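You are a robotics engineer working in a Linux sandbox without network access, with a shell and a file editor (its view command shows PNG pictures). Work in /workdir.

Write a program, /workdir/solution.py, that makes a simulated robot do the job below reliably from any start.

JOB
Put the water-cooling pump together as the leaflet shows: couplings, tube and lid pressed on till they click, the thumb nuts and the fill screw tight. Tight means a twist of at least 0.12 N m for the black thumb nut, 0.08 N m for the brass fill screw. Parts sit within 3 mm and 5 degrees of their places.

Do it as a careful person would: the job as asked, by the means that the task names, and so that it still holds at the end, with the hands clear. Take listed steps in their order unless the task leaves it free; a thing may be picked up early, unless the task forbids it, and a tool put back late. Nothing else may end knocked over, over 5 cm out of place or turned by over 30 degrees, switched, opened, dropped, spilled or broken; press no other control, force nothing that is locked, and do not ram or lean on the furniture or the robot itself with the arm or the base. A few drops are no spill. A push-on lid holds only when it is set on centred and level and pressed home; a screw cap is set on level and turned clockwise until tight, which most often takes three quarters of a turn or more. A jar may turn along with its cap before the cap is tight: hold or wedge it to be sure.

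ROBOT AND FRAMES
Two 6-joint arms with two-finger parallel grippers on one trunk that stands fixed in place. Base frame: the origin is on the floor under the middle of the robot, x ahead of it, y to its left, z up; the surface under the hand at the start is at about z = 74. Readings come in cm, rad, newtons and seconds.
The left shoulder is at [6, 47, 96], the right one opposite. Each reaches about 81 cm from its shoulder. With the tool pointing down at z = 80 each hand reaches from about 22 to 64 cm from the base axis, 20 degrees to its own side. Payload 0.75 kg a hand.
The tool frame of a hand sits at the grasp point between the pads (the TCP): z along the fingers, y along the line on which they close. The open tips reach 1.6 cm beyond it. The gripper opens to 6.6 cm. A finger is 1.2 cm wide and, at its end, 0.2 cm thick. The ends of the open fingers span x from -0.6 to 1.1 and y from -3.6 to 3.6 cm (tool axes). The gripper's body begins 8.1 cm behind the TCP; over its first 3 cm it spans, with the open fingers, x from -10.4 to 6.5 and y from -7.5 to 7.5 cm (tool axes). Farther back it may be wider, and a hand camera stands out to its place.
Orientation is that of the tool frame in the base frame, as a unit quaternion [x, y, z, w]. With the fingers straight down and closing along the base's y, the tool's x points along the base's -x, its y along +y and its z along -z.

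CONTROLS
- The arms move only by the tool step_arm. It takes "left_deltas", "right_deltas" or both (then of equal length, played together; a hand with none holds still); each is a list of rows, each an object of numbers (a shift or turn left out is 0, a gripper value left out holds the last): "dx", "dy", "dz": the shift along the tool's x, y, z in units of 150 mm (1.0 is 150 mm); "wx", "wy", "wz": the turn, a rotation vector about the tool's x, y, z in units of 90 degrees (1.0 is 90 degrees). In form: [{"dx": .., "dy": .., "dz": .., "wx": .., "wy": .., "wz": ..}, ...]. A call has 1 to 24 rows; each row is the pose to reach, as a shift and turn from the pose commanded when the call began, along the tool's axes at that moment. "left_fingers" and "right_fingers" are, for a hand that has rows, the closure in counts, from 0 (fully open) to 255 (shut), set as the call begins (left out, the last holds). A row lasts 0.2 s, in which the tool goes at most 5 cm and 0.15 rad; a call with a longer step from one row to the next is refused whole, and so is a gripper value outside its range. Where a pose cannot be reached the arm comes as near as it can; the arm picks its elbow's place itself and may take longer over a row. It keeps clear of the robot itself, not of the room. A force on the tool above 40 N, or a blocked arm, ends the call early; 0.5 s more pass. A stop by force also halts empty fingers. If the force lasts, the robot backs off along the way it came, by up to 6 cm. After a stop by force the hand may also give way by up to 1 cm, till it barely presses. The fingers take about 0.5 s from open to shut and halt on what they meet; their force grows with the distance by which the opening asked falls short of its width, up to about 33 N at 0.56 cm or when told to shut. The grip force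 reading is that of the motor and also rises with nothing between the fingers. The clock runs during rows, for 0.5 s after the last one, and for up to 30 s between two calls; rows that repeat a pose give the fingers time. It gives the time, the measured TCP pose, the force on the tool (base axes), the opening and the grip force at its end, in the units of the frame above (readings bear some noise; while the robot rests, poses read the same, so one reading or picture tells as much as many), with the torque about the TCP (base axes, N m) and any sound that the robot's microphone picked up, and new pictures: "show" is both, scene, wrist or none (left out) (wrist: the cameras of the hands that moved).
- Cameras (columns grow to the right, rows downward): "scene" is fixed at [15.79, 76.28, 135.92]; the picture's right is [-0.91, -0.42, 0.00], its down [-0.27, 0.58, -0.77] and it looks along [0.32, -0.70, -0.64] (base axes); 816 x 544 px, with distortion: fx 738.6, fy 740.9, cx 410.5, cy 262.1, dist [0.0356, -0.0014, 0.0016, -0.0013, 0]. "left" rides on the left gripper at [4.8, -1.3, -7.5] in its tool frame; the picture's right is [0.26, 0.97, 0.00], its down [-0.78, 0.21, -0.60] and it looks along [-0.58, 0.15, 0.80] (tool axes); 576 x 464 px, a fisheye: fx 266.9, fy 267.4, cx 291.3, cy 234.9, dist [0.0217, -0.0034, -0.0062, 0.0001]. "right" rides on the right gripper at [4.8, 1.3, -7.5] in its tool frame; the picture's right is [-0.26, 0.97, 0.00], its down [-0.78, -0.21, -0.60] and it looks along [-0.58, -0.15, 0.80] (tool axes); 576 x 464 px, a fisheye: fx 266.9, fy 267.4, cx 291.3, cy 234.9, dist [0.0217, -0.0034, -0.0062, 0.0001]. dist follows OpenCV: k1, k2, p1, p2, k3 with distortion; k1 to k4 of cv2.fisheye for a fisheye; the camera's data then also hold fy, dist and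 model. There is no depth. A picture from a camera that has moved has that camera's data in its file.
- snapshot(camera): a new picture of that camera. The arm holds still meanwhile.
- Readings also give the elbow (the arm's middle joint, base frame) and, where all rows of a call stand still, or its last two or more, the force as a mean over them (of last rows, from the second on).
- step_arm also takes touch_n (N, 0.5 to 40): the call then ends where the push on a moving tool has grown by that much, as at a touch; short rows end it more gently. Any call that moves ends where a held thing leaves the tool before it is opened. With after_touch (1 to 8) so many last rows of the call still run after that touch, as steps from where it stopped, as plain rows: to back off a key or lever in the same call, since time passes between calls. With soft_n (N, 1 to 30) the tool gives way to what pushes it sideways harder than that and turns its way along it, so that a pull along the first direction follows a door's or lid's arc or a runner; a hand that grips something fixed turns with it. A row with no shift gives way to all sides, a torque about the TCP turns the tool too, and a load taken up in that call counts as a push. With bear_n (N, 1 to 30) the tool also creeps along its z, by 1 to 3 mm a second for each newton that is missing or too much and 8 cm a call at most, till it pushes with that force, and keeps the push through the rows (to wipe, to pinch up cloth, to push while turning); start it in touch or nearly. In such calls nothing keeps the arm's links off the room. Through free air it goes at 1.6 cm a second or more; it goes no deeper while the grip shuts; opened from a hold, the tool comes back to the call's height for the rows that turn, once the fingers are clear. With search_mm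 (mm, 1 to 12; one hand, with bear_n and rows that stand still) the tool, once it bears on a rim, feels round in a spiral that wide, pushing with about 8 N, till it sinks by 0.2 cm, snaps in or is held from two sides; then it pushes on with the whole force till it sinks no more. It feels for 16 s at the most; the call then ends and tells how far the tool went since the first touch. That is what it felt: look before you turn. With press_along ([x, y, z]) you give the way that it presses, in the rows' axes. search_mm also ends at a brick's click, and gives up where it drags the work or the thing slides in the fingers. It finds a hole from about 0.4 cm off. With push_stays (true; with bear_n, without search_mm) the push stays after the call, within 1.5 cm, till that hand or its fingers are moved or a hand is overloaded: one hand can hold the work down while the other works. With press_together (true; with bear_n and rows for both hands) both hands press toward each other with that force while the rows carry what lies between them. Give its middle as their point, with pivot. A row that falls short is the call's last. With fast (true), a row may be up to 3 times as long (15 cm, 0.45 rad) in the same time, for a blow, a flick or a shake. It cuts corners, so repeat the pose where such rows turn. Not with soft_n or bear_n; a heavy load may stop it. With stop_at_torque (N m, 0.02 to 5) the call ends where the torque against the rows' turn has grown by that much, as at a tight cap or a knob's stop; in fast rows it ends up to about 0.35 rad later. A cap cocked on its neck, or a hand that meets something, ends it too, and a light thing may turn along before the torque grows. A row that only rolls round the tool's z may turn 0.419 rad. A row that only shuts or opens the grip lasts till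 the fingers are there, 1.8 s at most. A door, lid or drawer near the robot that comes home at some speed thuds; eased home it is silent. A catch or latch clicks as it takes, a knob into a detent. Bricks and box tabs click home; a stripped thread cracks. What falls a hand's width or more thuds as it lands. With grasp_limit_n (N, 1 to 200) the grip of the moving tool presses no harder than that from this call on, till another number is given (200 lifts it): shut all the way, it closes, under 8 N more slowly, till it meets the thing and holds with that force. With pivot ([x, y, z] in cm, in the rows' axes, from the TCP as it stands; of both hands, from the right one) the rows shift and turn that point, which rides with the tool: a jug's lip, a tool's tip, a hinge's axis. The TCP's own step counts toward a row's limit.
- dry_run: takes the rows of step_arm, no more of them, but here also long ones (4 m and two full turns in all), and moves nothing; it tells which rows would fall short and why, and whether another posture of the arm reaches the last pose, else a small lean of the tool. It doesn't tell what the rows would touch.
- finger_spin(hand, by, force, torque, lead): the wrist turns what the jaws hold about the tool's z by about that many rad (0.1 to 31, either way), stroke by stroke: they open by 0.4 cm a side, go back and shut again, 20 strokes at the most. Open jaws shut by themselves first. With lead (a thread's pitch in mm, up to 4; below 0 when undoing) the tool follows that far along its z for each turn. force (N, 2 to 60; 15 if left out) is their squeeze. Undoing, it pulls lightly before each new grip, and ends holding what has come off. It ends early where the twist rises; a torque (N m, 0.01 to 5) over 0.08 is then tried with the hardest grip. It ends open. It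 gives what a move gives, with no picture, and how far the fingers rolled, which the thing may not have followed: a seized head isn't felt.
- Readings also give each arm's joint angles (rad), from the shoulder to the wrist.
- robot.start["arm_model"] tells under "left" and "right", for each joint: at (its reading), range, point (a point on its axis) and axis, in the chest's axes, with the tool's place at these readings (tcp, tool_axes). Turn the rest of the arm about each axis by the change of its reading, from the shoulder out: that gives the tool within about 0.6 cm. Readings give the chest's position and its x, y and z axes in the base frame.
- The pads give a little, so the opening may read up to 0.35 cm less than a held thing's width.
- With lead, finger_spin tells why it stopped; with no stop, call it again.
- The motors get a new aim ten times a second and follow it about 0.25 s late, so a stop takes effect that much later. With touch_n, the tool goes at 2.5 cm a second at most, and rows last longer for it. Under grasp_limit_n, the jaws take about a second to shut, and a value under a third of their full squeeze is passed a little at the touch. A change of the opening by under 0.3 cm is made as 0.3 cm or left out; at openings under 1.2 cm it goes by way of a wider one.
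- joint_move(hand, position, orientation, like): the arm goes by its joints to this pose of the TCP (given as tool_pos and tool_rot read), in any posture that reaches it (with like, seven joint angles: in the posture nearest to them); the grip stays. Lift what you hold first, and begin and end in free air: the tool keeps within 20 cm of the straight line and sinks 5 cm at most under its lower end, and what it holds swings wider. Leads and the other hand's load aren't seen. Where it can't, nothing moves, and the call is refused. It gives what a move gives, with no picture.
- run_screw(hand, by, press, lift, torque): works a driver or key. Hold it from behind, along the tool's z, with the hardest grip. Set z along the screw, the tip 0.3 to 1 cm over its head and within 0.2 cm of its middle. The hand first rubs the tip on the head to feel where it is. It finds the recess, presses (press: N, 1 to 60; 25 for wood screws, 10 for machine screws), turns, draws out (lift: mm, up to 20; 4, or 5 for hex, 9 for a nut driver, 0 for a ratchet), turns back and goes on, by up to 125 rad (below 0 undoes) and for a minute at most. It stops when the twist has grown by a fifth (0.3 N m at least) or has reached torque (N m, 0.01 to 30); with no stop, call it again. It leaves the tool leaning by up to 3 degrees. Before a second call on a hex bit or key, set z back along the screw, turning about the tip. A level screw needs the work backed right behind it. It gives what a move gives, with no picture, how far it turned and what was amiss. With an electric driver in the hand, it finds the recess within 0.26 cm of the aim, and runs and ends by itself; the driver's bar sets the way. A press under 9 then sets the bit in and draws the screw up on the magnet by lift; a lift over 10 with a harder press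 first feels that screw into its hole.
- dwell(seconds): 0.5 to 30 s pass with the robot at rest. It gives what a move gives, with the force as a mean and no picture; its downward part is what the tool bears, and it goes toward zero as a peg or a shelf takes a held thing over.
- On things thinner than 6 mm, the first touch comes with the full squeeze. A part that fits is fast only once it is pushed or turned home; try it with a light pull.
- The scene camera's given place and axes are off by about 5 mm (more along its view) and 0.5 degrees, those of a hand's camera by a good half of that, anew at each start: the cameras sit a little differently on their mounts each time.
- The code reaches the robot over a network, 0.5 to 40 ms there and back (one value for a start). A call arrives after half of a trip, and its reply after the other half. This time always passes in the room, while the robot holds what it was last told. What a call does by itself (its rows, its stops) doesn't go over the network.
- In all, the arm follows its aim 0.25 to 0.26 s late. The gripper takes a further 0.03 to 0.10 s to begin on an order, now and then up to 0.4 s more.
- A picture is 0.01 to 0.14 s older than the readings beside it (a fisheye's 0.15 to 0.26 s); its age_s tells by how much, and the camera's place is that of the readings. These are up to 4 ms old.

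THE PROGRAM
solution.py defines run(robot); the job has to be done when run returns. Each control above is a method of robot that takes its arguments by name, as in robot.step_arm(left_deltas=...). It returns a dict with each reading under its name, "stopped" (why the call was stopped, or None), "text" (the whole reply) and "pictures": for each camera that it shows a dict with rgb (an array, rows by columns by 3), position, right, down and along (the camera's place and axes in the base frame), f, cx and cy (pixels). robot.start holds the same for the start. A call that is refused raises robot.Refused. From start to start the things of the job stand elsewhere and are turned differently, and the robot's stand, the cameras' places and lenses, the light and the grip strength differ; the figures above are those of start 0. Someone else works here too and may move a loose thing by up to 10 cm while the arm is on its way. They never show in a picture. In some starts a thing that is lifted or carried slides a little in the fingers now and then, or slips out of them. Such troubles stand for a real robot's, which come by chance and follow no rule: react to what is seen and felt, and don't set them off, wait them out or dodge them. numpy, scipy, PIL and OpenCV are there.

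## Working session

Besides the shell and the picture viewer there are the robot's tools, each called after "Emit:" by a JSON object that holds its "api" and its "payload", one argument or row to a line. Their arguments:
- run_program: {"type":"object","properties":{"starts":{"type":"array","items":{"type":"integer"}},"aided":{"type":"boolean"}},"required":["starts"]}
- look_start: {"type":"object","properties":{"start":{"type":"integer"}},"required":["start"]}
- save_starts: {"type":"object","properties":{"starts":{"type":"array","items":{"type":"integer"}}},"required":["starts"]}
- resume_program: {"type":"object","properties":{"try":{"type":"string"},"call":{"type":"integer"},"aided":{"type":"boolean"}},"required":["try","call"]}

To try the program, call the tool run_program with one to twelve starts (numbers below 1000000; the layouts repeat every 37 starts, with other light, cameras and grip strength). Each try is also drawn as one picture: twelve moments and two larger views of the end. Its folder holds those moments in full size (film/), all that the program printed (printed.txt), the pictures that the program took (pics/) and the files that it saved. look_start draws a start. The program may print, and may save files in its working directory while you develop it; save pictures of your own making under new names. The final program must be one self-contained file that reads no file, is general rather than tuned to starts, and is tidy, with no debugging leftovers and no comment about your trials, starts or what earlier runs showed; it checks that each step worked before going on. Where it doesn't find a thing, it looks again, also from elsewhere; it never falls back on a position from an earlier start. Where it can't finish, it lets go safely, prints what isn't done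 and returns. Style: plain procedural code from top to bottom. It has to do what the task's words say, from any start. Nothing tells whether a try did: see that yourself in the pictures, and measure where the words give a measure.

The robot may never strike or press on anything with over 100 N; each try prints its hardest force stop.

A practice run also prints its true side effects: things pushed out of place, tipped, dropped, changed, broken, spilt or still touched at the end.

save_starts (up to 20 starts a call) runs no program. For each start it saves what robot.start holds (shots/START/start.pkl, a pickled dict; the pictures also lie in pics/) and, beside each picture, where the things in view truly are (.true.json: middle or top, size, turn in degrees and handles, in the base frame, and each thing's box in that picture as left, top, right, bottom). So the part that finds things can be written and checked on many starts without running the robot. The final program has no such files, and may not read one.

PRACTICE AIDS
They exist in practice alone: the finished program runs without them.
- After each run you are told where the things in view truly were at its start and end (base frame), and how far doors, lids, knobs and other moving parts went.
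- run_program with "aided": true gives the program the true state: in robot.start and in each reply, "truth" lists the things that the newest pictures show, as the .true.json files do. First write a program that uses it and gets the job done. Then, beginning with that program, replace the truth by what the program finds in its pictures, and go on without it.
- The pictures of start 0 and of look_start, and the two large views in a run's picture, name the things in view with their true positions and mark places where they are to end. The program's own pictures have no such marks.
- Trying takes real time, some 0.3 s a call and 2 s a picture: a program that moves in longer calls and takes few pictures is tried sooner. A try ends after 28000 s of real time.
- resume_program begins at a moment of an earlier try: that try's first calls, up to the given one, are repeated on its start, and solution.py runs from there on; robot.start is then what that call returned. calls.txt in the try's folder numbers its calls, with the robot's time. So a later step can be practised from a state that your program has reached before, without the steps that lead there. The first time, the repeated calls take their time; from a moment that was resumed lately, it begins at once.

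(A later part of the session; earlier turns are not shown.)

```bash
cd /workdir && cat src/i_job.py hx.py e1.py t4.py vw.py
```

```text
# ---------------------------------------------------------------- mounting

# Heights over the seat: where a part is lined up, where it is lowered to, and what shows that it went in.
DESCENT = {"impeller": (0.7, 0.12, 9), "ring": (1.1, 1.1, 9), "top": (3.15, 1.9, 2.4), "nut": (1.0, 0.2, 9),
           "coupling": (1.15, 0.0, 0.7), "strainer": (1.4, 0.1, 0.6), "tube": (1.35, 0.05, 0.6), "lid": (1.2, 0.3, 9),
           "screw": (1.1, 0.45, 9)}
PRESSED = ("coupling", "tube", "lid")
# The turns that a thread takes, and the torque at which a stroke ends.
THREADS = {"nut": (6.0, 0.13), "screw": (4.9, 0.1)}
NUDGES = [(0, 0), (0, 0), (0.12, 0), (-0.12, 0), (0, 0.12), (0, -0.12), (0.22, 0), (-0.22, 0)]


def check_pump(pic, reach):
    """Updates the pump's pose from a picture. False if it isn't where it was."""
    B = level(THINGS["body"])
    T, score, count, _ = refit(pic, "body", B, (0.4, 0.06, 0.003, 0.03), reach)
    note("pump", score, count, gap(THINGS["body"], T))
    if score > 0.55 and count > 25:
        THINGS["body"] = T
    return score > 0.55 and count > 25


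def offset(name):
    """How far a part is from its seat, in the pump's axes."""
    return at(inv(THINGS["body"]), THINGS[name][:3, 3]) - SEATS[name]


def approach(name, hand):
    """Brings the held part over its seat. Returns the pose on the pump that it is to get."""
    arm = ARM[hand]
    poses = seat_poses(name, hand, arm["grip"], scenery(name))
    pose = next((p["pose"] for p in poses[:8] if arm_gets_there(hand, holding(hand, p["pose"]))), None)
    if pose is None:
        put_away(hand)
        raise Mishap("the hand can't take the %s to its seat" % name)
    local = inv(THINGS["body"]) @ pose
    over, found = shifted(holding(hand, pose), (HOVER[kind(name)] + 1.2) * Z), []
    views = [over]
    if name == "top":
        beside = [shifted(over, y * over[:3, 1]) for y in (7, -7)]
        views = sorted((T for T in beside if strain(hand, T, 6.6, scenery(name), 0) < np.inf),
                       key=lambda T: norm(gap(tool(hand), T)[:3]))
    for T in views:
        travel(hand, T)
        pic = look(hand)
        check_grip(hand, pic)
        if not check_pump(pic, 14):
            forget("body")
            raise Mishap("the pump is not where it was")
        found.append(THINGS["body"])
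    if len(found) > 1:
        THINGS["body"] = twisted(found[0], gap(*found) / 2, found[0][:3, 3])
    travel(hand, shifted(holding(hand, THINGS["body"] @ local), (HOVER[kind(name)] + 1.2) * Z))
    return local


def over_seat(hand, local, height, nudge=(0, 0)):
    return shifted(holding(hand, THINGS["body"] @ local), height * Z + tool(hand)[:3, :2] @ nudge)


def line_up(name, hand, local, height, nudge, tolerance=0.07):
    """Holds the part at this height over its seat, centred by what the camera shows."""
    for _ in range(4):
        settle(hand, over_seat(hand, local, height, nudge), tolerance)
        pic = look(hand)
        check_grip(hand, pic)
        if name != "top":
            check_pump(pic, 0)
        miss = norm((over_seat(hand, local, height, nudge) @ ARM[hand]["grip"] - THINGS[name])[:2, 3])
        seen("lined", name)
        if miss < tolerance:
            break
    show(pic, name, "body")
    slant = angle_between(ARM[hand]["grip"][:3, 2], -Z)
    if name != "top" and slant > (3.5 if kind(name) in THREADED else 8) * DEG or norm(offset(name)[:2]) > 0.8:
        rise(hand, HOVER[kind(name)] + 1.2 - height)
        put_away(hand)
        raise Mishap("the %s sits askew in the fingers" % name)


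def sink(name, hand, height):
    """Lowers the held part to a height over its seat. Returns the height that it gets to."""
    move(hand, shifted(tool(hand), (height - offset(name)[2]) * Z), 0.5)
    check_width(hand)
    seen("sunk", name)
    return offset(name)[2]


def press_home(hand, T):
    """Pushes ever harder, with the tool at T, until there is a click."""
    clicks = STATE["clicks"]
    for force in range(6, 34, 3):
        play(hand, [pressing(hand, T, force)] * 3)
        if STATE["clicks"] > clicks or norm(ARM[hand]["force"]) > 34:
            break
    note("pressed", force, ARM[hand]["force"], STATE["clicks"] > clicks)
    play(hand, [backward(hand, T) - ARM[hand]["zero"] - SAG] * 2)
    return STATE["clicks"] > clicks


def roll(hand, end, rate, **options):
    """Rolls the wrist toward this angle. Returns how far it got, and whether a torque stopped it."""
    arm = ARM[hand]
    start, stopped = arm["q"][5], None
    while not stopped and abs(end - arm["aim"][5]) > 0.01:
        by = np.clip(end - arm["aim"][5], -24 * rate, 24 * rate)
        count = min(24, int(abs(by) / rate) + 1)
        rows = [{"wz": float(by * (k + 1) / count / (90 * DEG))} for k in range(count)]
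        stopped = call("step_arm", **{hand + "_deltas": rows}, **options)["stopped"]
        arm["aim"] = arm["q"].copy() if stopped else arm["aim"] + by * np.eye(6)[5]
    return arm["q"][5] - start, "torque" in (stopped or "")


def thread_takes(name, hand):
    """Gives the part its first stroke, and tries with a light pull whether the thread holds it."""
    STATE["turned"] = roll(hand, 2.85, 0.24, stop_at_torque=THREADS[kind(name)][1])[0]
    check_width(hand)
    before = tool(hand)
    move(hand, shifted(before, 0.5 * Z), 0.5)
    seen("pulled", name, gap(before, tool(hand))[:3], ARM[hand]["force"])
    if tool(hand)[2, 3] - before[2, 3] > 0.3:
        return False
    move(hand, before, 0.5)
    return True


def insert(name, hand, local, nudge):
    """One try at setting the held part into its seat. True if it went in."""
    part = kind(name)
    start, depth, limit = DESCENT[part]
    if offset(name)[2] > HOVER[part] > start + 1:
        line_up(name, hand, local, HOVER[part], (0, 0), 0.25)
    line_up(name, hand, local, start, nudge)
    clicks = STATE["clicks"]
    if depth < start and sink(name, hand, depth) > limit:
        return False
    if part == "top":
        return sink(name, hand, -0.4) < 0.35
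    if part in PRESSED:
        T = shifted(tool(hand), -offset(name)[2] * Z)
        if STATE["clicks"] == clicks and not press_home(hand, T):
            return False
        seen("clicked", name, gap(T, tool(hand))[:3])
        if part == "coupling":
            settle(hand, frame(np.r_[T[:2, 3], tool(hand)[2, 3]], T[:3, :3]), 0.04, 2)
            seen("clicked", name, gap(T, tool(hand))[:3])
        return True
    return part not in THREADED or thread_takes(name, hand)


def screw_down(name, hand):
    """Turns the part, which its thread holds, stroke by stroke until it is tight."""
    arm, grip, stops = ARM[hand], MOUNTING[kind(name)], 0
    turns, torque = THREADS[kind(name)]
    for _ in range(16):
        roll(hand, -2.8, 0.41)
        if not check_pump(look(hand), 6):
            raise Mishap("the pump is not where it was")
        R, left = pointing(heading(-tool(hand)[:3, 0])), max(0, 1 - STATE["turned"] / (2 * np.pi * turns))
        point = at(THINGS["body"], np.add(SEATS[name], grip["point"])) + left * (DESCENT[kind(name)][1] + 0.2) * Z
        settle(hand, frame(point - R @ [grip["pad"][0], 0, grip["pad"][1]], R), 0.15)
        shut(hand, 200)
        turned, stopped = 0, False
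        if abs(arm["width"] - arm["girth"]) < 0.4:
            turned, stopped = roll(hand, 2.85, 0.24 if left > 0.42 else 0.125, stop_at_torque=torque)
        STATE["turned"] += turned * (arm["width"] > 0.5)
        stops = (stops if turned < 1.0 else 0) + 1 if stopped else 0
        seen("stroke", name, STATE["turned"] / 2 / np.pi, turned, stopped, arm["width"])
        release(hand, grip["opening"])
        if stops > 1 or STATE["turned"] > 2 * np.pi * (turns + 3):
            return
    raise Mishap("the %s does not get tight" % name)


def check_seat(name, hand, local):
    """Looks whether the part that was let go sits on its seat."""
    pic = step_back(hand, "body" if name not in THINGS else name)
    THINGS[name] = THINGS["body"] @ local
    check_pump(pic, 6)
    P = THINGS["body"] @ local
    score = refit(pic, name, P, (0.08, 0.04, 0.015, 0.01))[1]
    THINGS[name], rival, _, _ = refit(pic, name, P, (0.3, 0.25, 0.1, 0.02), 8)
    seen("left", name, score, rival, THINGS[name][:3, 2])
    show(pic, name, "body")
    return score > CONVINCING[kind(name)] - 0.25 and score > rival - 0.15


def mount(name, hand):
    part, arm = kind(name), ARM[hand]
    local = approach(name, hand)
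    for nudge in NUDGES:
        if insert(name, hand, local, nudge):
            break
        rise(hand, DESCENT[part][0] + 0.4 - offset(name)[2], 0.5)
    else:
        rise(hand, HOVER[part])
        put_away(hand)
        raise Mishap("the %s does not go in" % name)
    release(hand, {"ring": 0.9, "impeller": 4.4}.get(part, MOUNTING[part]["opening"]))
    THINGS[name] = THINGS["body"] @ local
    if part in THREADED:
        screw_down(name, hand)
    if not check_seat(name, hand, local):
        raise Mishap("the %s does not sit right" % name)
    MOUNTED[name] = np.array(SEATS[name], float)
    del THINGS[name]


# ---------------------------------------------------------------- the job

def survey_poses():
    return [(hand, frame((x, side * y, z), pointing(side * yaw * DEG, pitch * DEG)))
            for hand, side in zip(HANDS, (1, -1)) for x, y, z, yaw, pitch in SURVEY]


def wake(start):
    for hand in HANDS:
        read_arm_model(start, hand)
    read(start)
    for hand in HANDS:
        arm = ARM[hand]
        arm["aim"] = arm["q"] - SAG
        arm["mount"] = arm["seen mount"] = find_mount(hand, start["pictures"][hand])[1]


def survey():
    """Looks the table over with both hands, learns their errors and finds the things."""
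    pics = []
    for hand, T in survey_poses():
        if STATE.get("busy") != hand:
            move(other(hand), home(other(hand)), 3.5, arc=True)
            STATE["busy"] = hand
        move(hand, T, 3.5, arc=True)
        pics.append(look(hand))
    calibrate(pics)
    map_table(pics)
    inventory(pics)


def search(name):
    """Looks for a thing, first around where it was last seen, then everywhere."""
    busy, pics = STATE["busy"], []
    centre = LAST_SEEN[name][:3, 3] * [1, 1, 0] + TABLE * Z if name in LAST_SEEN else np.array([40, 0, TABLE])
    points = centre + np.array([r * way(yaw) for r in (3, 7, 11) for yaw in YAWS])
    views = sorted(survey_poses(), key=lambda v: -(in_view(*v, points) / np.linalg.norm(points - v[1][:3, 3], axis=1)).sum())
    yaws = radial(busy, centre) + np.array([0, -70, 70]) * DEG
    views[:0] = [(busy, frame(centre - 3 * way(yaw), pointing(yaw))) for yaw in yaws]
    floor = TABLE + 13 + 7 * (name == "body" and "strainer" in MOUNTED)
    rise(busy, floor - tool(busy)[2, 3])
    for count, (hand, T) in enumerate(views, 1):
        held, poses = ARM[hand]["held"], (lifted(hand, T, floor + up) for up in (0, 4, 8, 12))
        T = next((U for U in poses if U is not None and from_trunk(U) > 0.5
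                  and room(scenery(held), U, loaded_points(hand)) > 1.5), None)
        if T is not None:
            travel(hand, T)
            pics.append(look(hand))
            pics[-1]["free"][covered(pics[-1], [(shape_of(held), THINGS[held])] if held else [])] = 0
        if count in (3, 7, 13, len(views)):
            inventory(pics, count > 3)
            if name in THINGS:
                return
    raise Mishap("the %s is nowhere to be seen" % name)


def recover():
    """Brings the hands to rest, clear of the work, after a mishap."""
    hand = STATE["busy"]
    arm = ARM[hand]
    play(hand, [arm["q"] - SAG] * 5)
    name = arm["held"]
    if name and arm["width"] < 0.15:
        forget(name)
    elif name == "body" or name and "body" in THINGS and norm(offset(name) / [0.4, 0.4, DESCENT[kind(name)][0] - 0.4]) < 1:
        release(hand, arm["plan"]["opening"])
    elif name:
        arm["girth"] = arm["width"]
    rise(hand, 3)


def install(name):
    """One attempt at a step of the leaflet."""
    for needed in ("body", name):
        if needed not in THINGS:
            search(needed)
    for hand in HANDS:
        arm = ARM[hand]
        if arm["held"] and (arm["held"] != name or arm["plan"]["place"] is not None):
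            put_away(hand)
    if not any(arm["held"] for arm in ARM.values()):
        if not STATE.get("placed") or pump_cost(THINGS["body"]) == np.inf:
            place_pump(False)
            STATE["placed"] = True
        bring(name)
    mount(name, next(hand for hand in HANDS if ARM[hand]["held"]))


def assemble():
    for name in SEATS:
        for _ in range(6):
            if name in MOUNTED:
                break
            mark(name)
            try:
                install(name)
            except Mishap as mishap:
                print("%s: %s" % (name, mishap))
                with contextlib.suppress(Mishap):
                    recover()
        if name not in MOUNTED:
            return


def run(robot):
    STATE["robot"] = robot
    wake(robot.start)
    survey()
    assemble()
    finish()


def finish():
    for hand in HANDS:
        with contextlib.suppress(Mishap):
            if ARM[hand]["held"]:
                put_away(hand)
    with contextlib.suppress(Mishap):
        travel(STATE["busy"], home(STATE["busy"]))
    undone = [name for name in SEATS if name not in MOUNTED]
    print("Not done: " + ", ".join(undone) if undone else "The pump is assembled.")
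"""Dev harness: runs src/ with logging, truth comparisons and checkpoints."""
import glob,pickle,sys,time,os,traceback
SRC=os.environ.get('SRC','/workdir/src')
for f in sorted(glob.glob(SRC+'/[a-y]_*.py')): exec(compile(open(f).read(),f,'exec'))
np.set_printoptions(suppress=True,precision=2,linewidth=200)
N=[0];TRUTH={'all':[],'now':[]};LOOKLOG=[];MOVELOG=[];OUT=[None];LAST={}
KIND={'pump body':'body','orange impeller':'impeller','red seal ring':'ring','white pump top':'top','blue strainer':'strainer','black thumb nut':'nut','chrome hose coupling':'coupling','clear reservoir tube':'tube','black reservoir lid':'lid','brass fill screw':'screw','fitting holder':'fitting holder','seal holder':'seal holder'}
def log(*a):
    if OUT[0] is None: OUT[0]=open('log.txt','a')
    print(f"{N[0]:4d}",*[round(float(x),2) if isinstance(x,(float,np.floating)) else x for x in a],file=OUT[0],flush=True)
note=log
_print=print
def print(*a,**k):
    if 'file' in k: return _print(*a,**k)
    log('PRINT',*a);LAST.setdefault('msgs',[]).append(f"{N[0]} "+' '.join(map(str,a)))
_call=call
def call(control,**a):
    N[0]+=1;r=_call(control,**a);LAST['r']=r;LAST['t']=r.get('t',LAST.get('t'))
    if r.get('truth') and control=='snapshot':
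        TRUTH['now']=r['truth']
        for t in r['truth']:
            if t['name']=='pump body': TRUTH['b']=t
    extra=[l for l in r['text'].split('\n') if l and not l.startswith(('t:','left_','right_','chest','left joints','right joints','truth','stops so far'))]
    if control=='step_arm' and (extra or r['stopped']) and not any('torque grew' in x for x in extra): log('  >',[x[:200] for x in extra] or r['stopped'])
    if control=='step_arm':
        h='left' if 'left_deltas' in a else 'right';MOVELOG.append((N[0],h,ARM[h]['q'].copy(),ARM[h]['force'].copy(),ARM[h]['width'],ARM[h]['held']))
    return r
def truth_of(name):
    C=[t for t in TRUTH['now'] if KIND.get(t['name'])==kind(name)]
    return min(C,key=lambda t:norm(np.array(t['centre'])-middle(name))) if C and name in THINGS else None
def seen(tag,name,*a):
    fresh=LAST['r'].get('pictures')
    if not fresh and tag in SNAP and TRUTH['now']: call('snapshot',camera=STATE['busy']);fresh=True
    t=truth_of(name) if fresh else None;s=''
    if t and 'b' in TRUTH:
        b=TRUTH['b'];B=frame(b['centre'][:2]+[74],spin(b['yaw']*DEG));p=at(inv(B),t['centre'][:2]+[t['foot_top_z'][0]])-SEATS[name]
        e=tool(STATE['busy'])[:3,:3].T@THINGS['body'][:3,:3]@(offset(name)-p)
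        s=f"TRUE {p} tilt {t['tilt']} yaw {t['yaw']-b['yaw']:.0f} ERR {e} {STATE['busy']}"
    log(tag,name,offset(name),*a,s)
SNAP=set()
def draw(pic,items,z=2,gamma=.7):
    im=(255*(pic['rgb'][...,::-1]/255.)**gamma).astype(np.uint8)
    im=cv2.resize(im,None,fx=z,fy=z,interpolation=cv2.INTER_CUBIC)
    for k,(sh,T) in enumerate(items):
        e=edges(pic,sh,T,[it for j,it in enumerate(items) if j!=k])
        for u in e['pixels']: cv2.circle(im,tuple(((u+.5)*z-.5).round().astype(int)),1 if z>2 else 0,(255,0,255) if k==0 else (0,255,255),-1)
    return im
def show(pic,*names):
    for d in LOOKLOG[::-1]:
        if d['n']==pic['n']: d.update(after={k:v.copy() for k,v in THINGS.items()},names=names);break
_look=look
def look(h):
    pic=_look(h);a=ARM[h];pic['n']=N[0];shot=LAST['r']['pictures'][h]
    os.makedirs('raw',exist_ok=True);cv2.imwrite(f'raw/{N[0]:04d}.png',shot['rgb'][:390,:,::-1],[cv2.IMWRITE_PNG_COMPRESSION,1])
    LOOKLOG.append(dict(n=N[0],hand=h,shot={k:v for k,v in shot.items() if k!='rgb'},T=pic['T'],q=a['q'].copy(),tool=tool(h),w=a['width'],held=a['held'],gain=a['gain'],grip=a.get('grip'),taken=a.get('taken'),things={k:v.copy() for k,v in THINGS.items()},mounted=dict(MOUNTED),truth=LAST['r'].get('truth')))
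    return pic
def state(): return (ARM,THINGS,MOUNTED,LAST_SEEN,OBSTACLES,FAILED,N,TRUTH)
def save_logs(): pickle.dump((LOOKLOG,MOVELOG),open('logs.pkl','wb'))
def mark(name):
    log('=====',name,'t',LAST['t'],'cpu',time.process_time());os.makedirs('ck',exist_ok=True)
    pickle.dump((state(),{k:v for k,v in STATE.items() if k!='robot'}),open(f"ck/{N[0]}_{LAST['t']:.1f}_{ARM['left']['q'].sum()+ARM['right']['q'].sum():.3f}.pkl",'wb'));save_logs()
def restore(f):
    old,st=pickle.load(open(f,'rb'));STATE.update(st)
    for a,b in zip(state(),old): a.clear();a.update(b) if isinstance(a,dict) else a.extend(b)
def resume(robot):
    STATE['robot']=robot;s=robot.start;LAST['t']=s['t'];LAST['r']=s
    for f in sorted(glob.glob('/workdir/runs/*/ck/*.pkl'),key=lambda f:abs(float(os.path.basename(f).split('_')[1])-s['t']))[:20]:
        restore(f)
        if all(norm(forward(h,ARM[h]['q'])[:3,3]-s[h+'_tool_pos'])<.1 for h in HANDS): log('resumed',f);return
    raise SystemExit('no checkpoint')
def main(robot,upto=None):
    try:
        if robot.start['t']>0: resume(robot);assemble();finish()
        else: run(robot)
    except Exception: log('CRASH',traceback.format_exc());_print(traceback.format_exc()[-400:])
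    save_logs();log('END t',LAST['t'],'cpu',time.process_time())
    _print(len(MOUNTED),'mounted;',len(LAST.get('msgs',[]))-1,'mishaps')
def raw(run,n,after=True):
    if LAST.get('run')!=run:
        LAST['run']=run;LAST['looks']=pickle.load(open(f'/workdir/runs/{run}/logs.pkl','rb'))[0]
        restore(max(glob.glob(f'/workdir/runs/{run}/ck/*.pkl'),key=lambda f:int(os.path.basename(f).split('_')[0])))
    d=min(LAST['looks'],key=lambda d:abs(d['n']-n));rgb=cv2.imread(f"/workdir/runs/{run}/raw/{d['n']:04d}.png")[...,::-1]
    pic=prepare({**d['shot'],'rgb':rgb},d['gain']);pic.update(T=d['T'],hand=d['hand'],q=d['q'],n=d['n']);hide_fingers(pic,d['tool'],d['w'])
    THINGS.clear();THINGS.update(d.get('after',d['things']) if after else d['things']);MOUNTED.clear();MOUNTED.update(d['mounted'])
    ARM[d['hand']].update(q=d['q'],width=d['w'],held=d['held'],grip=d['grip'],taken=d['taken']);return pic,d
import hx
from hx import *
def adopt(robot,run,n):
    STATE['robot']=robot;s=robot.start;LAST['t']=s['t'];LAST['r']=s
    cks=[f for f in glob.glob(f'/workdir/runs/{run}/ck/*.pkl') if int(os.path.basename(f).split('_')[0])<=n]
    restore(max(cks,key=lambda f:int(os.path.basename(f).split('_')[0])))
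    d=[d for d in pickle.load(open(f'/workdir/runs/{run}/logs.pkl','rb'))[0] if d['n']<=n][-1]
    THINGS.clear();THINGS.update(d.get('after',d['things']));STATE['busy']=d['hand'];N[0]=n
    for h in HANDS: ARM[h]['held']=None
    read(s)
    for h in HANDS: ARM[h]['aim']=ARM[h]['q']-SAG
    return d
def run(robot):
    d=adopt(robot,'041_start6',244);hand=d['hand'];arm=ARM[hand];name='nut 1';grip=MOUNTING['nut']
    release(hand,3.0)
    def stroke(by,force,thr,rate=.125,x=.2):
        if arm['q'][5]+by>2.85: roll(hand,-2.0,.41)
        check_pump(hx.look(hand),6);THINGS[name]=THINGS['body']@frame(SEATS[name])
        R=pointing(heading(-tool(hand)[:3,0]));point=at(THINGS['body'],np.add(SEATS[name],grip['point']))
        settle(hand,frame(point-R@[x,0,grip['pad'][1]],R),.1);shut(hand,force);r0=LAST['r']
        turned,stopped=roll(hand,arm['aim'][5]+by,rate,**({'stop_at_torque':thr} if thr else {}));r=LAST['r']
        hx.call('snapshot',camera=hand);t=truth_of(name)
        log('S force',force,r0[hand+'_finger_force'],'thr',thr,'rate',rate,'turned',turned,stopped,'Mz',r0[hand+'_moment'][2],r[hand+'_moment'][2],'w',r0[hand+'_gripper_width'],arm['width'],'yaw',t['yaw']-TRUTH['b']['yaw'],TRUTH['b']['yaw'],[l for l in r['text'].split('\n') if 'torque' in l])
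        release(hand,3.0)
    for thr in (.02,.03,.04,.06,.04,.06): stroke(.5,200,thr)
    for f in (6,6,6,6,10,10,15,15,20,20,200,200): stroke(.45,f,0)
    for thr in (.04,.06,.08,.1,.13,.04,.06,.08,.1,.13): stroke(.5,200,thr)
    for thr in (.06,.1,.13): stroke(.5,200,thr,.04)
    for f in (6,10,15,20,200): stroke(-.3,f,0)
from hx import *
import re
P=__builtins__.print
for run in sys.argv[2:]:
    run=run.split('/')[-1];raw(run,100);L,M=pickle.load(open(f'runs/{run}/logs.pkl','rb'));txt=open(f'runs/{run}/log.txt').read()
    for m in re.finditer(r'(\d+) pressed (\d+)',txt):
        n=int(m[1]);k=(int(m[2])-6)//3+1;ms=[x for x in M if n-k-4<=x[0]<=n]
        if not ms[0][5] or kind(ms[0][5])!=sys.argv[1]: continue
        ms=ms[-k-3:];T0=forward(ms[0][1],ms[0][2]+ARM[ms[0][1]]['zero']);R=spin(radial(ms[0][1],T0[:3,3])).T
        P(run,ms[0][5],ms[0][1],'stretch',round(stretch(ms[0][1],T0[:3,3])),'tool x',R@T0[:3,0],'q',ms[0][2])
        for x in ms[1:]:
            T=forward(x[1],x[2]+ARM[x[1]]['zero']);g=gap(T0,T);P('  ',x[0],R@g[:3],R@g[3:]/DEG,R@x[3],((x[2]-ms[0][2])*1000).round().astype(int))
# vw.py RUN n[:name[:crop]] ...  -> v/a.png
from hx import *
import hx
hx.note=lambda *a:None
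ims=[];run=sys.argv[1]
for a in sys.argv[2:]:
    if '_start' in a: run=a;continue
    a=a.split(':');pic,d=raw(run,int(a[0]));names=[a[1]] if len(a)>1 and a[1] else list(d.get('names',[]))
    names=[n for n in names if n in THINGS];crop=int(a[2]) if len(a)>2 else (260 if names else 0)
    z=480/crop if crop else 480/576
    im=draw(pic,[(shape_of(n),THINGS[n]) for n in names],z=z)
    if crop: im=cv2.getRectSubPix(im,(480,400),tuple(map(float,np.clip(project(pic,middle(names[0])) if names else np.array([288,130.]),[0,crop*.41],576)*z)))
    else: im=cv2.copyMakeBorder(im,0,400-im.shape[0],0,480-im.shape[1],0)
    cv2.putText(im,f"{run[4:]} {d['n']} {' '.join(names)}",(5,15),0,.5,(0,255,255),1);ims.append(im)
n=min(len(ims),3)
while len(ims)%n: ims.append(ims[0]*0)
cv2.imwrite('v/a.png',np.vstack([np.hstack(ims[i:i+n]) for i in range(0,len(ims),n)]))
```

```bash
cd /workdir && python t4.py coupling runs/041_start4 runs/041_start5 runs/041_start27 2>&1 | head -90; ls runs | tail -20; grep -n "coupling" runs/041_start4/log.txt | sed -n 1,80p | cut -c1-220
```

```text
041_start4 coupling 1 right stretch 44 tool x [-0.65 -0.76  0.  ] q [ 1.01  0.45  1.69 -0.03  0.99 -0.88]
   744 [-0.09  0.09 -0.01] [ 0.12  0.11 -0.16] [ 2.93 -0.85 -2.5 ] [ 1 -1  3  2  1  2]
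   746 [ 0.01  0.09 -0.55] [ 0.08 -0.23 -0.12] [ 3.32 -0.71  7.7 ] [  1   8   8   2 -20   3]
   748 [ 0.04  0.14 -0.76] [ 0.06 -0.46 -0.04] [-0.32  0.86 17.7 ] [  3  10  13   1 -31   3]
   749 [ 0.06  0.22 -1.15] [ 0.29 -0.36 -0.05] [-3.69 -0.36 14.7 ] [  3  19  13   6 -38   0]
041_start4 coupling 2 right stretch 42 tool x [-0.91  0.41 -0.  ] q [ 1.06  0.41  1.76 -0.04  0.97  0.41]
   819 [-0.03 -0.07 -0.07] [ 0.01 -0.17  0.1 ] [ 1.43  0.93 -3.  ] [-2 -1  5  0 -6 -4]
   821 [ 0.1  -0.14 -0.51] [ 0.01 -0.49  0.08] [-6.69 -0.59  3.1 ] [ -3   7   8   0 -24  -5]
   823 [ 0.28 -0.23 -0.73] [-0.13 -1.15  0.07] [ 2.36  0.31 16.5 ] [ -4  10  12  -3 -42  -3]
   824 [ 0.36 -0.26 -0.83] [-0.12 -1.47  0.2 ] [-1.3   0.87 17.6 ] [ -5  11  15  -3 -52  -7]
   825 [ 0.32 -0.27 -0.92] [-0.05 -1.23  0.2 ] [-1.19 -0.33 19.5 ] [ -6  14  13  -1 -49  -9]
   826 [ 0.31 -0.26 -0.97] [-0.05 -1.23  0.2 ] [-1.82 -0.23 20.6 ] [ -6  15  14  -1 -50  -8]
   827 [ 0.33 -0.27 -0.96] [-0.13 -1.31  0.2 ] [ 5.94 -0.53 25.4 ] [ -5  14  14  -3 -52  -7]
   828 [ 0.24 -0.25 -1.2 ] [ 0.18 -0.98  0.2 ] [ 5.66  0.58 23.1 ] [ -7  20  15   4 -52 -13]
041_start5 coupling 1 left stretch 48 tool x [-0.07 -1.    0.  ] q [-0.85  0.58  1.46  0.02  1.07 -1.49]
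   793 [0.06 0.09 0.  ] [ 0.28 -0.24 -0.1 ] [-1.47 -0.43 -2.6 ] [ 0 -1  1  5 -5 -1]
   795 [ 0.19  0.12 -0.37] [ 0.21 -0.71 -0.08] [-5.26  0.45  2.6 ] [  1   4   7   4 -23   1]
   797 [ 0.23  0.1  -0.5 ] [ 0.28 -0.86 -0.08] [-0.34 -0.37 16.7 ] [  0   6   9   5 -29  -1]
   798 [ 0.23  0.14 -0.63] [ 0.28 -0.86 -0.07] [ 0.79 -0.32 20.  ] [  1   8   9   5 -32   0]
   799 [ 0.19  0.19 -0.95] [ 0.13 -0.92  0.05] [ 3.09 -0.91 17.  ] [  3  11  16   3 -43   1]
   800 [ 0.18  0.18 -1.06] [ 0.14 -0.92  0.16] [-3.18  1.26 18.  ] [  3  13  17   3 -46  -1]
041_start5 coupling 2 left stretch 45 tool x [-0.84 -0.54 -0.01] q [-0.84  0.49  1.6   0.03  1.   -0.57]
   904 [-0.15  0.13 -0.1 ] [ 0.13  0.72 -0.23] [ 0.81  0.88 -0.5 ] [ 2  5 -4  3 12  5]
   906 [-0.03  0.11 -0.72] [ 0.25 -0.1  -0.21] [-7.54  1.12  3.4 ] [  1  10  10   5 -22   1]
   908 [ 0.15  0.2  -1.01] [ 0.2  -0.75 -0.2 ] [ 2.06 -0.13 16.4 ] [  3  14  15   4 -42   4]
   909 [ 0.23  0.29 -1.13] [ 0.19 -0.92 -0.08] [-3.58  0.99 17.8 ] [  5  17  15   4 -47   4]
   910 [ 0.24  0.27 -1.19] [ 0.21 -0.75  0.05] [-3.93  0.91 19.6 ] [  4  20  12   4 -44   1]
   911 [ 0.26  0.27 -1.22] [ 0.22 -0.59  0.16] [-5.16  1.64 21.8 ] [  4  22   8   5 -41  -2]
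   912 [ 0.19  0.25 -1.45] [ 0.22 -0.75  0.17] [ 4.77  1.04 24.  ] [  4  23  16   5 -52  -2]
041_start27 coupling 1 right stretch 45 tool x [-0.06 -1.   -0.02] q [ 1.01  0.48  1.62 -0.03  1.04 -1.49]
   768 [ 0.02  0.02 -0.22] [ 0.1   0.02 -0.01] [ 2.69  0.1  -1.9 ] [ 0  5  1  2 -5 -1]
   770 [ 0.03  0.05 -0.74] [ 0.11 -0.67 -0.08] [-6.32  0.86  5.3 ] [  0   7  17   3 -36  -1]
   772 [ 0.05  0.07 -1.01] [ 0.13 -0.78 -0.1 ] [-6.57 -0.03 16.2 ] [  1  11  20   3 -45   0]
   773 [ 0.01  0.07 -1.19] [ 0.07 -0.56  0.01] [-3.55  0.29 17.2 ] [  1  16  19   2 -45  -1]
   774 [ 0.03  0.08 -1.36] [ 0.06 -0.56  0.11] [ 1.59  1.41 20.7 ] [  1  19  20   2 -49  -2]
041_start27 coupling 2 right stretch 42 tool x [-0.89 -0.45 -0.01] q [ 1.03  0.4   1.76 -0.05  0.97 -0.43]
   859 [ 0.01  0.09 -0.18] [ 0.03  0.11 -0.01] [ 4.32 -0.41 -1.9 ] [ 2  5 -1  1 -2  2]
   861 [ 0.14  0.17 -0.59] [ 0.12 -0.28 -0.04] [-1.48  1.54  4.1 ] [  3  12   4   3 -21   2]
   863 [ 0.35  0.31 -0.83] [ 0.16 -0.89  0.09] [ 1.12  1.21 16.5 ] [  6  17   6   3 -38   3]
   864 [ 0.37  0.32 -0.9 ] [ 0.23 -1.04  0.09] [-3.15  1.18 17.3 ] [  6  17   7   5 -43   2]
   865 [ 0.38  0.33 -0.95] [ 0.23 -1.04  0.08] [-3.78  1.24 21.6 ] [  6  18   8   5 -44   2]
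   866 [ 0.38  0.33 -0.95] [ 0.23 -1.04  0.08] [-2.01  1.08 23.1 ] [  6  18   8   5 -44   2]
   867 [ 0.38  0.33 -0.96] [ 0.22 -1.04  0.08] [-4.65  0.56 25.7 ] [  6  18   8   5 -44   2]
   868 [ 0.26  0.25 -1.27] [ 0.13 -0.53  0.08] [-3.11 -0.35 24.5 ] [  5  26   7   3 -43   2]
037_start133
037_start136
038_start2
038_start27
038_start7
039_start7
040_start7
041_start1
041_start10
041_start11
041_start12
041_start2
041_start27
041_start3
041_start4
041_start5
041_start6
041_start8
041_start9
042_start6
33:  44 seen coupling 1 0.71 [ 35.15 -20.95  74.85] [ 0.48 -0.88 -0.  ]
34:  44 seen coupling 1 0.64 [ 61.69 -32.5   74.86] [-0.15 -0.99  0.  ]
35:  44 seen coupling 1 0.62 [ 61.33 -32.4   74.85] [ 0.02 -1.   -0.  ]
36:  44 seen coupling 1 0.56 [ 61.68 -32.21  74.85] [-0.  1. -0.]
37:  44 seen coupling 1 0.56 [ 61.64 -32.23  74.85] [-0.05  1.    0.  ]
38:  44 seen coupling 1 0.55 [ 35.05 -21.01  74.86] [-0.46  0.89  0.  ]
39:  44 seen coupling 1 0.4 [ 35.36 -20.78  74.85] [-0.9   0.43  0.  ]
40:  44 seen coupling 1 0.39 [ 67.98 -17.01  74.85] [ 0.8  0.6 -0. ]
41:  44 seen coupling 1 0.17 [ 23.8  -13.1   74.85] [-0.91 -0.42 -0.  ]
260: 691 ===== coupling 1 t 1285.7 cpu 51.94
261: 692 relay coupling 1 right [ 35.5  -21.59  75.61] -34 0 [ 51. -34.  74.]
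262: 697 check coupling 1 0.75 101 [-0.05 -0.1  -0.02 -0.01 -0.01  0.02]
264: 704 took coupling 1 1.67 1.7
265: 706 grip coupling 1 0.8 [-0.04 -0.04 -0.03  0.    0.01 -0.01] 1.67
267: 711 grip coupling 1 0.75 [-0.02 -0.01 -0.05 -0.    0.01  0.02] 1.67
268: 713 down coupling 1 [ 0.21  0.01  0.13 -0.   -0.    0.  ]
269: 721 check coupling 1 0.51 148 [-0.06 -0.1   0.12 -0.   -0.   -0.12]
271: 722 bring coupling 1 right [ 51.48 -34.    78.12]
272: 726 check coupling 1 0.65 84 [-0.03  0.17  0.04  0.    0.    0.06]
274: 731 took coupling 1 0.97 1.0
276: 733 grip coupling 1 0.71 [-0.1   0.01  0.05 -0.01 -0.01 -0.  ] 0.97
277: 738 grip coupling 1 0.82 [-0.03 -0.03 -0.01  0.01 -0.   -0.  ] 0.97
279: 742 grip coupling 1 0.87 [-0.04 -0.02  0.    0.   -0.   -0.  ] 0.97
281: 742 lined coupling 1 [-0.03  0.18  1.13] TRUE [-0.03  0.15  1.08] tilt 0 yaw 79 ERR [ 0.01 -0.03 -0.05] right
282: 745 grip coupling 1 0.88 [-0.06  0.01  0.02 -0.   -0.01 -0.  ] 0.97
284: 745 lined coupling 1 [0.04 0.01 1.1 ] TRUE [0.07 0.05 1.08] tilt 0 yaw 78 ERR [-0.04  0.03 -0.02] right
285: 747 sunk coupling 1 [-0.06  0.07  0.55] TRUE [-0.03  0.05  0.48] tilt 1 yaw 78 ERR [-0.03 -0.03 -0.07] right
288: 751 clicked coupling 1 [-0.19 -0.02 -0.05] [-0.08  0.12 -0.05] TRUE [-0.02 -0.05 -0.02] tilt 4 yaw 78 ERR [-0.15 -0.08  0.03] right
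289: 754 clicked coupling 1 [-0.18 -0.02 -0.05] [-0.08  0.11 -0.05] TRUE [-0.02 -0.05 -0.02] tilt 4 yaw 78 ERR [-0.14 -0.07  0.03] right
291: 761 left coupling 1 [ 0.04 -0.01  0.34] 0.69 0.79 [-0.01  0.04  1.  ] TRUE [-0.02 -0.05 -0.02] tilt 4 yaw 78 ERR [ 0.08 -0.02 -0.36] right
292: 761 ===== coupling 2 t 1388.1 cpu 54.14
293: 762 relay coupling 2 right [ 61.58 -33.23  75.61] -34 0 [ 53. -34.  74.]
294: 766 check coupling 2 0.63 105 [-0.01  0.02  0.02  0.02 -0.01 -0.08]
296: 773 took coupling 2 1.65 1.7
297: 775 grip coupling 2 0.81 [ 0.07 -0.07 -0.11  0.    0.01 -0.01] 1.65
299: 778 grip coupling 2 0.78 [ 0.1   0.01 -0.12 -0.    0.    0.02] 1.65
300: 780 down coupling 2 [ 0.54 -0.14  0.19 -0.01 -0.01 -0.01]
301: 788 check coupling 2 0.54 149 [-0.03 -0.14  0.13  0.   -0.   -0.11]
303: 789 bring coupling 2 right [ 53.81 -34.18  78.13]
304: 793 check coupling 2 0.66 83 [ 0.02  0.16  0.04  0.    0.   -0.02]
306: 797 took coupling 2 0.97 1.0
308: 799 grip coupling 2 0.73 [-0.01 -0.01  0.07 -0.   -0.01 -0.  ] 0.97
310: 804 grip coupling 2 0.73 [ 0.07  0.01  0.02 -0.01  0.   -0.  ] 0.97
313: 808 grip coupling 2 0.69 [ 0.07  0.02  0.02 -0.01  0.   -0.  ] 0.97
315: 808 lined coupling 2 [ 0.2  -0.05  1.03] TRUE [ 0.23 -0.04  0.98] tilt 1 yaw -3 ERR [-0.01  0.02 -0.05] right
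317: 812 grip coupling 2 0.69 [ 0.09  0.02  0.01 -0.01  0.01  0.  ] 0.97
319: 812 lined coupling 2 [-0.1   0.07  1.24] TRUE [0.02 0.15 1.18] tilt 1 yaw -3 ERR [-0.01  0.15 -0.06] right
321: 816 grip coupling 2 0.64 [ 0.07  0.02  0.01 -0.    0.   -0.  ] 0.97
323: 816 lined coupling 2 [ 0.16 -0.09  1.09] TRUE [ 0.23 -0.04  1.08] tilt 1 yaw -3 ERR [-0.01  0.08 -0.01] right
325: 820 grip coupling 2 0.68 [ 0.09  0.01  0.02 -0.    0.01  0.  ] 0.97
327: 820 lined coupling 2 [ 0.03 -0.07  1.03] TRUE [ 0.13 -0.05  0.98] tilt 0 yaw -3 ERR [-0.04  0.09 -0.05] right
328: 822 sunk coupling 2 [-0.07  0.06  0.59] TRUE [0.03 0.05 0.48] tilt 2 yaw -3 ERR [-0.06  0.07 -0.11] right
331: 830 clicked coupling 2 [-0.17  0.22 -0.11] [ 0.16  0.07 -0.1 ] TRUE [-0.08  0.15 -0.12] tilt 7 yaw -6 ERR [-0.11  0.03 -0.01] right
332: 833 clicked coupling 2 [-0.14  0.2  -0.1 ] [ 0.14  0.06 -0.09] TRUE [-0.08  0.15 -0.12] tilt 7 yaw -6 ERR [-0.08  0.02 -0.02] right
334: 840 left coupling 2 [0.13 0.03 0.02] 0.53 0.59 [0.09 0.09 0.99] TRUE [ 0.02  0.15 -0.02] tilt 6 yaw -6 ERR [ 0.17 -0.01 -0.04] right
```

```bash
cd /workdir && grep " S force" runs/042_start6/log.txt | cut -c1-200; cat t8.py; python t8.py runs/041_start4 runs/041_start5 runs/041_start9 2>&1 | head -40 | cut -c1-250
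```

```text
 254 S force 200 33.4 thr 0.02 rate 0.12 turned 0.5 False Mz -0.04 0.13 w 1.48 1.48 yaw 62.0 -88.0 []
 263 S force 200 32.9 thr 0.03 rate 0.12 turned 0.5 False Mz 0.0 0.08 w 1.48 1.48 yaw 36.0 -89.0 []
 271 S force 200 32.9 thr 0.04 rate 0.12 turned 0.5 False Mz -0.02 0.14 w 1.46 1.46 yaw 8.0 -89.0 []
 278 S force 200 32.8 thr 0.06 rate 0.12 turned 0.5 False Mz 0.01 0.15 w 1.46 1.46 yaw -21.0 -89.0 []
 287 S force 200 32.9 thr 0.04 rate 0.12 turned 0.49 False Mz 0.0 0.18 w 1.46 1.46 yaw -48.0 -89.0 []
 295 S force 200 32.6 thr 0.06 rate 0.12 turned 0.5 False Mz 0.07 0.14 w 1.46 1.46 yaw -76.0 -89.0 []
 302 S force 6 7.2 thr 0 rate 0.12 turned 0.45 False Mz -0.01 0.15 w 1.51 1.51 yaw 259.0 -89.0 []
 311 S force 6 7.1 thr 0 rate 0.12 turned 0.43 False Mz -0.04 0.17 w 1.51 1.51 yaw 234.0 -89.0 []
 318 S force 6 4.1 thr 0 rate 0.12 turned 0.45 False Mz 0.03 0.21 w 1.53 1.53 yaw 214.0 -89.0 []
 326 S force 6 5.3 thr 0 rate 0.12 turned 0.44 False Mz 0.04 0.2 w 1.51 1.56 yaw 214.0 -89.0 []
 335 S force 10 8.5 thr 0 rate 0.12 turned 0.44 False Mz 0.01 0.11 w 1.56 1.48 yaw 214.0 -89.0 []
 344 S force 10 9.0 thr 0 rate 0.12 turned 0.44 False Mz 0.08 0.14 w 1.48 1.56 yaw 209.0 -89.0 []
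 352 S force 15 12.8 thr 0 rate 0.12 turned 0.44 False Mz 0.01 0.17 w 1.53 1.48 yaw 207.0 -89.0 []
 359 S force 15 12.4 thr 0 rate 0.12 turned 0.44 False Mz -0.01 0.26 w 1.48 1.53 yaw 207.0 -89.0 []
 368 S force 20 19.0 thr 0 rate 0.12 turned 0.44 False Mz -0.11 0.21 w 1.51 1.48 yaw 206.0 -89.0 []
 377 S force 20 19.8 thr 0 rate 0.12 turned 0.44 False Mz -0.06 0.18 w 1.48 1.51 yaw 201.0 -89.0 []
 385 S force 200 32.8 thr 0 rate 0.12 turned 0.43 False Mz 0.06 0.36 w 1.48 1.43 yaw 196.0 -89.0 []
 394 S force 200 33.4 thr 0 rate 0.12 turned 0.43 False Mz 0.0 0.45 w 1.4 1.43 yaw 176.0 -90.0 []
 402 S force 200 33.2 thr 0.04 rate 0.12 turned 0.07 True Mz 0.06 -0.25 w 1.46 1.48 yaw 176.0 -89.0 ['stopped in row 3 (left hand): the torque grew by the amount asked; the commanded pose is now the m
 410 S force 200 33.1 thr 0.06 rate 0.12 turned 0.05 True Mz 0.06 -0.28 w 1.48 1.48 yaw 176.0 -89.0 ['stopped in row 3 (left hand): the torque grew by the amount asked; the commanded pose is now the m
 417 S force 200 32.8 thr 0.08 rate 0.12 turned 0.48 False Mz 0.03 0.23 w 1.48 1.46 yaw 175.0 -89.0 []
 425 S force 200 32.4 thr 0.1 rate 0.12 turned 0.25 True Mz 0.06 -0.26 w 1.46 1.46 yaw 175.0 -89.0 ['stopped in row 4 (left hand): the torque grew by the amount asked; the commanded pose is now the me
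 432 S force 200 33.2 thr 0.13 rate 0.12 turned 0.11 True Mz -0.01 -0.19 w 1.46 1.48 yaw 175.0 -89.0 ['stopped in row 3 (left hand): the torque grew by the amount asked; the commanded pose is now the 
 442 S force 200 33.2 thr 0.04 rate 0.12 turned 0.23 True Mz -0.07 -0.36 w 1.48 1.46 yaw 176.0 -90.0 ['stopped in row 3 (left hand): the torque grew by the amount asked; the commanded pose is now the 
 451 S force 200 32.8 thr 0.06 rate 0.12 turned 0.08 True Mz -0.04 -0.31 w 1.46 1.43 yaw 176.0 -90.0 ['stopped in row 3 (left hand): the torque grew by the amount asked; the commanded pose is now the 
 460 S force 200 33.7 thr 0.08 rate 0.12 turned 0.05 True Mz 0.02 -0.23 w 1.43 1.46 yaw 176.0 -90.0 ['stopped in row 3 (left hand): the torque grew by the amount asked; the commanded pose is now the m
 469 S force 200 32.6 thr 0.1 rate 0.12 turned 0.06 True Mz 0.04 -0.19 w 1.43 1.46 yaw 176.0 -90.0 ['stopped in row 3 (left hand): the torque grew by the amount asked; the commanded pose is now the me
 478 S force 200 33.0 thr 0.13 rate 0.12 turned 0.49 False Mz 0.04 0.26 w 1.43 1.48 yaw 176.0 -91.0 []
 485 S force 200 32.7 thr 0.06 rate 0.04 turned 0.35 True Mz -0.11 -0.22 w 1.48 1.46 yaw 176.0 -91.0 ['stopped in row 11 (left hand): the torque grew by the amount asked; the commanded pose is now the
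 494 S force 200 33.0 thr 0.1 rate 0.04 turned 0.04 True Mz -0.05 -0.27 w 1.46 1.46 yaw 176.0 -91.0 ['stopped in row 3 (left hand): the torque grew by the amount asked; the commanded pose is now the m
 503 S force 200 33.3 thr 0.13 rate 0.04 turned 0.04 True Mz 0.0 -0.24 w 1.46 1.46 yaw 176.0 -91.0 ['stopped in row 3 (left hand): the torque grew by the amount asked; the commanded pose is now the me
 510 S force 6 6.5 thr 0 rate 0.12 turned -0.29 False Mz 0.11 -0.17 w 1.51 1.53 yaw 176.0 -91.0 []
 517 S force 10 8.0 thr 0 rate 0.12 turned -0.29 False Mz -0.05 -0.17 w 1.53 1.56 yaw 176.0 -91.0 []
 524 S force 15 12.7 thr 0 rate 0.12 turned -0.29 False Mz -0.08 -0.22 w 1.53 1.48 yaw 176.0 -91.0 []
 532 S force 20 19.7 thr 0 rate 0.12 turned -0.29 False Mz 0.03 -0.25 w 1.46 1.51 yaw 176.0 -91.0 []
 541 S force 200 33.2 thr 0 rate 0.12 turned -0.29 False Mz -0.05 -0.2 w 1.48 1.48 yaw 176.0 -91.0 []
from hx import *
import re
P=__builtins__.print
for run in sys.argv[1:]:
    run=run.split('/')[-1];L,M=pickle.load(open(f'runs/{run}/logs.pkl','rb'));txt=open(f'runs/{run}/log.txt').read();M={m[0]:m for m in M};s=run
    for m in re.finditer(r'(\d+) stroke (nut \d|screw) \[[^]]*\] (\S+) (\S+) (\S+) (\S+)',txt):
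        n=int(m[1])-1
        if float(m[3])<2: s+='\n  '+m[2]
        s+=f" {m[3]}:"+(f"{(2.85-M[n][2][5])*1000:.0f}" if m[5]=='False' and float(m[6])>.5 else f"STOP({m[4]})" if m[5]=='True' else 'OUT')
    P(s)
041_start4
  nut 1 1.75:3 2.65:10 3.55:1 4.44:2 5.34:4 6.24:6 6.25:STOP(0.05) 6.37:STOP(0.8)
  nut 2 1.81:6 2.7:5 3.6:5 4.5:6 5.39:4 6.29:12 6.33:STOP(0.29) 6.39:STOP(0.35)
  nut 3 1.82:16 2.72:13 3.61:8 4.51:6 5.4:5 6.3:1 7.18:STOP(5.53) 7.19:STOP(0.07)
  nut 4 1.79:8 2.68:11 3.58:8 4.48:8 5.37:12 6.26:12 6.31:STOP(0.29) 6.34:STOP(0.17)
  screw 1.82:9 2.72:8 3.61:8 4.51:2 4.85:STOP(2.14) 4.86:STOP(0.08)
041_start5
  nut 1 1.8:11 2.69:11 3.59:5 4.48:8 5.38:3 6.27:9 7.17:14 7.24:STOP(0.46) 7.32:STOP(0.46)
  nut 2 1.8:5 2.7:4 3.59:14 4.49:10 5.39:4 6.28:10 6.37:STOP(0.55) 6.47:STOP(0.62)
  nut 3 1.8:2 2.7:12 3.6:-5 4.49:7 5.39:14 6.28:13 6.45:STOP(1.03) 6.46:STOP(0.06)
  nut 4 1.8:9 2.69:4 3.59:8 4.48:8 5.38:15 6.27:12 6.4:STOP(0.79) 6.41:STOP(0.11)
  screw 1.82:10 2.72:8 3.62:4 4.51:10 4.84:STOP(2.03) 4.84:STOP(0.04)
041_start9
  nut 1 1.81:11 2.71:9 3.6:10 4.5:3 5.39:9 6.29:8 6.3:STOP(0.08) 6.32:STOP(0.08)
  nut 2 1.82:3 2.72:12 3.62:5 4.51:6 5.41:4 5.41:OUT
```

```bash
cd /workdir && ls runs/041_start4 runs/041_start4/ck; cat runs/041_start4/printed.txt | tail -30 | cut -c1-300; grep "=====" runs/041_start4/log.txt
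```

```text
runs/041_start4:
calls.txt
ck
film
film.png
log.txt
logs.pkl
pics
printed.txt
raw
solution.py

runs/041_start4/ck:
103_239.1_5.989.pkl
146_299.8_5.491.pkl
176_341.2_5.492.pkl
242_428.2_5.413.pkl
346_631.9_4.663.pkl
44_97.9_8.389.pkl
471_862.5_4.487.pkl
575_1072.7_4.084.pkl
691_1285.7_4.282.pkl
761_1388.1_5.932.pkl
840_1500.5_7.284.pkl
866_1536.2_9.200.pkl
937_1656.6_9.281.pkl
977_1709.9_9.426.pkl
13 mounted; 1 mishaps
  44 ===== impeller t 97.9 cpu 31.6
 103 ===== impeller t 239.1 cpu 34.3
 146 ===== ring t 299.8 cpu 35.96
 176 ===== top t 341.2 cpu 36.86
 242 ===== nut 1 t 428.2 cpu 38.62
 346 ===== nut 2 t 631.9 cpu 41.11
 471 ===== nut 3 t 862.5 cpu 45.38
 575 ===== nut 4 t 1072.7 cpu 48.37
 691 ===== coupling 1 t 1285.7 cpu 51.94
 761 ===== coupling 2 t 1388.1 cpu 54.14
 840 ===== strainer t 1500.5 cpu 57.13
 866 ===== tube t 1536.2 cpu 58.14
 937 ===== lid t 1656.6 cpu 61.84
 977 ===== screw t 1709.9 cpu 63.36
```

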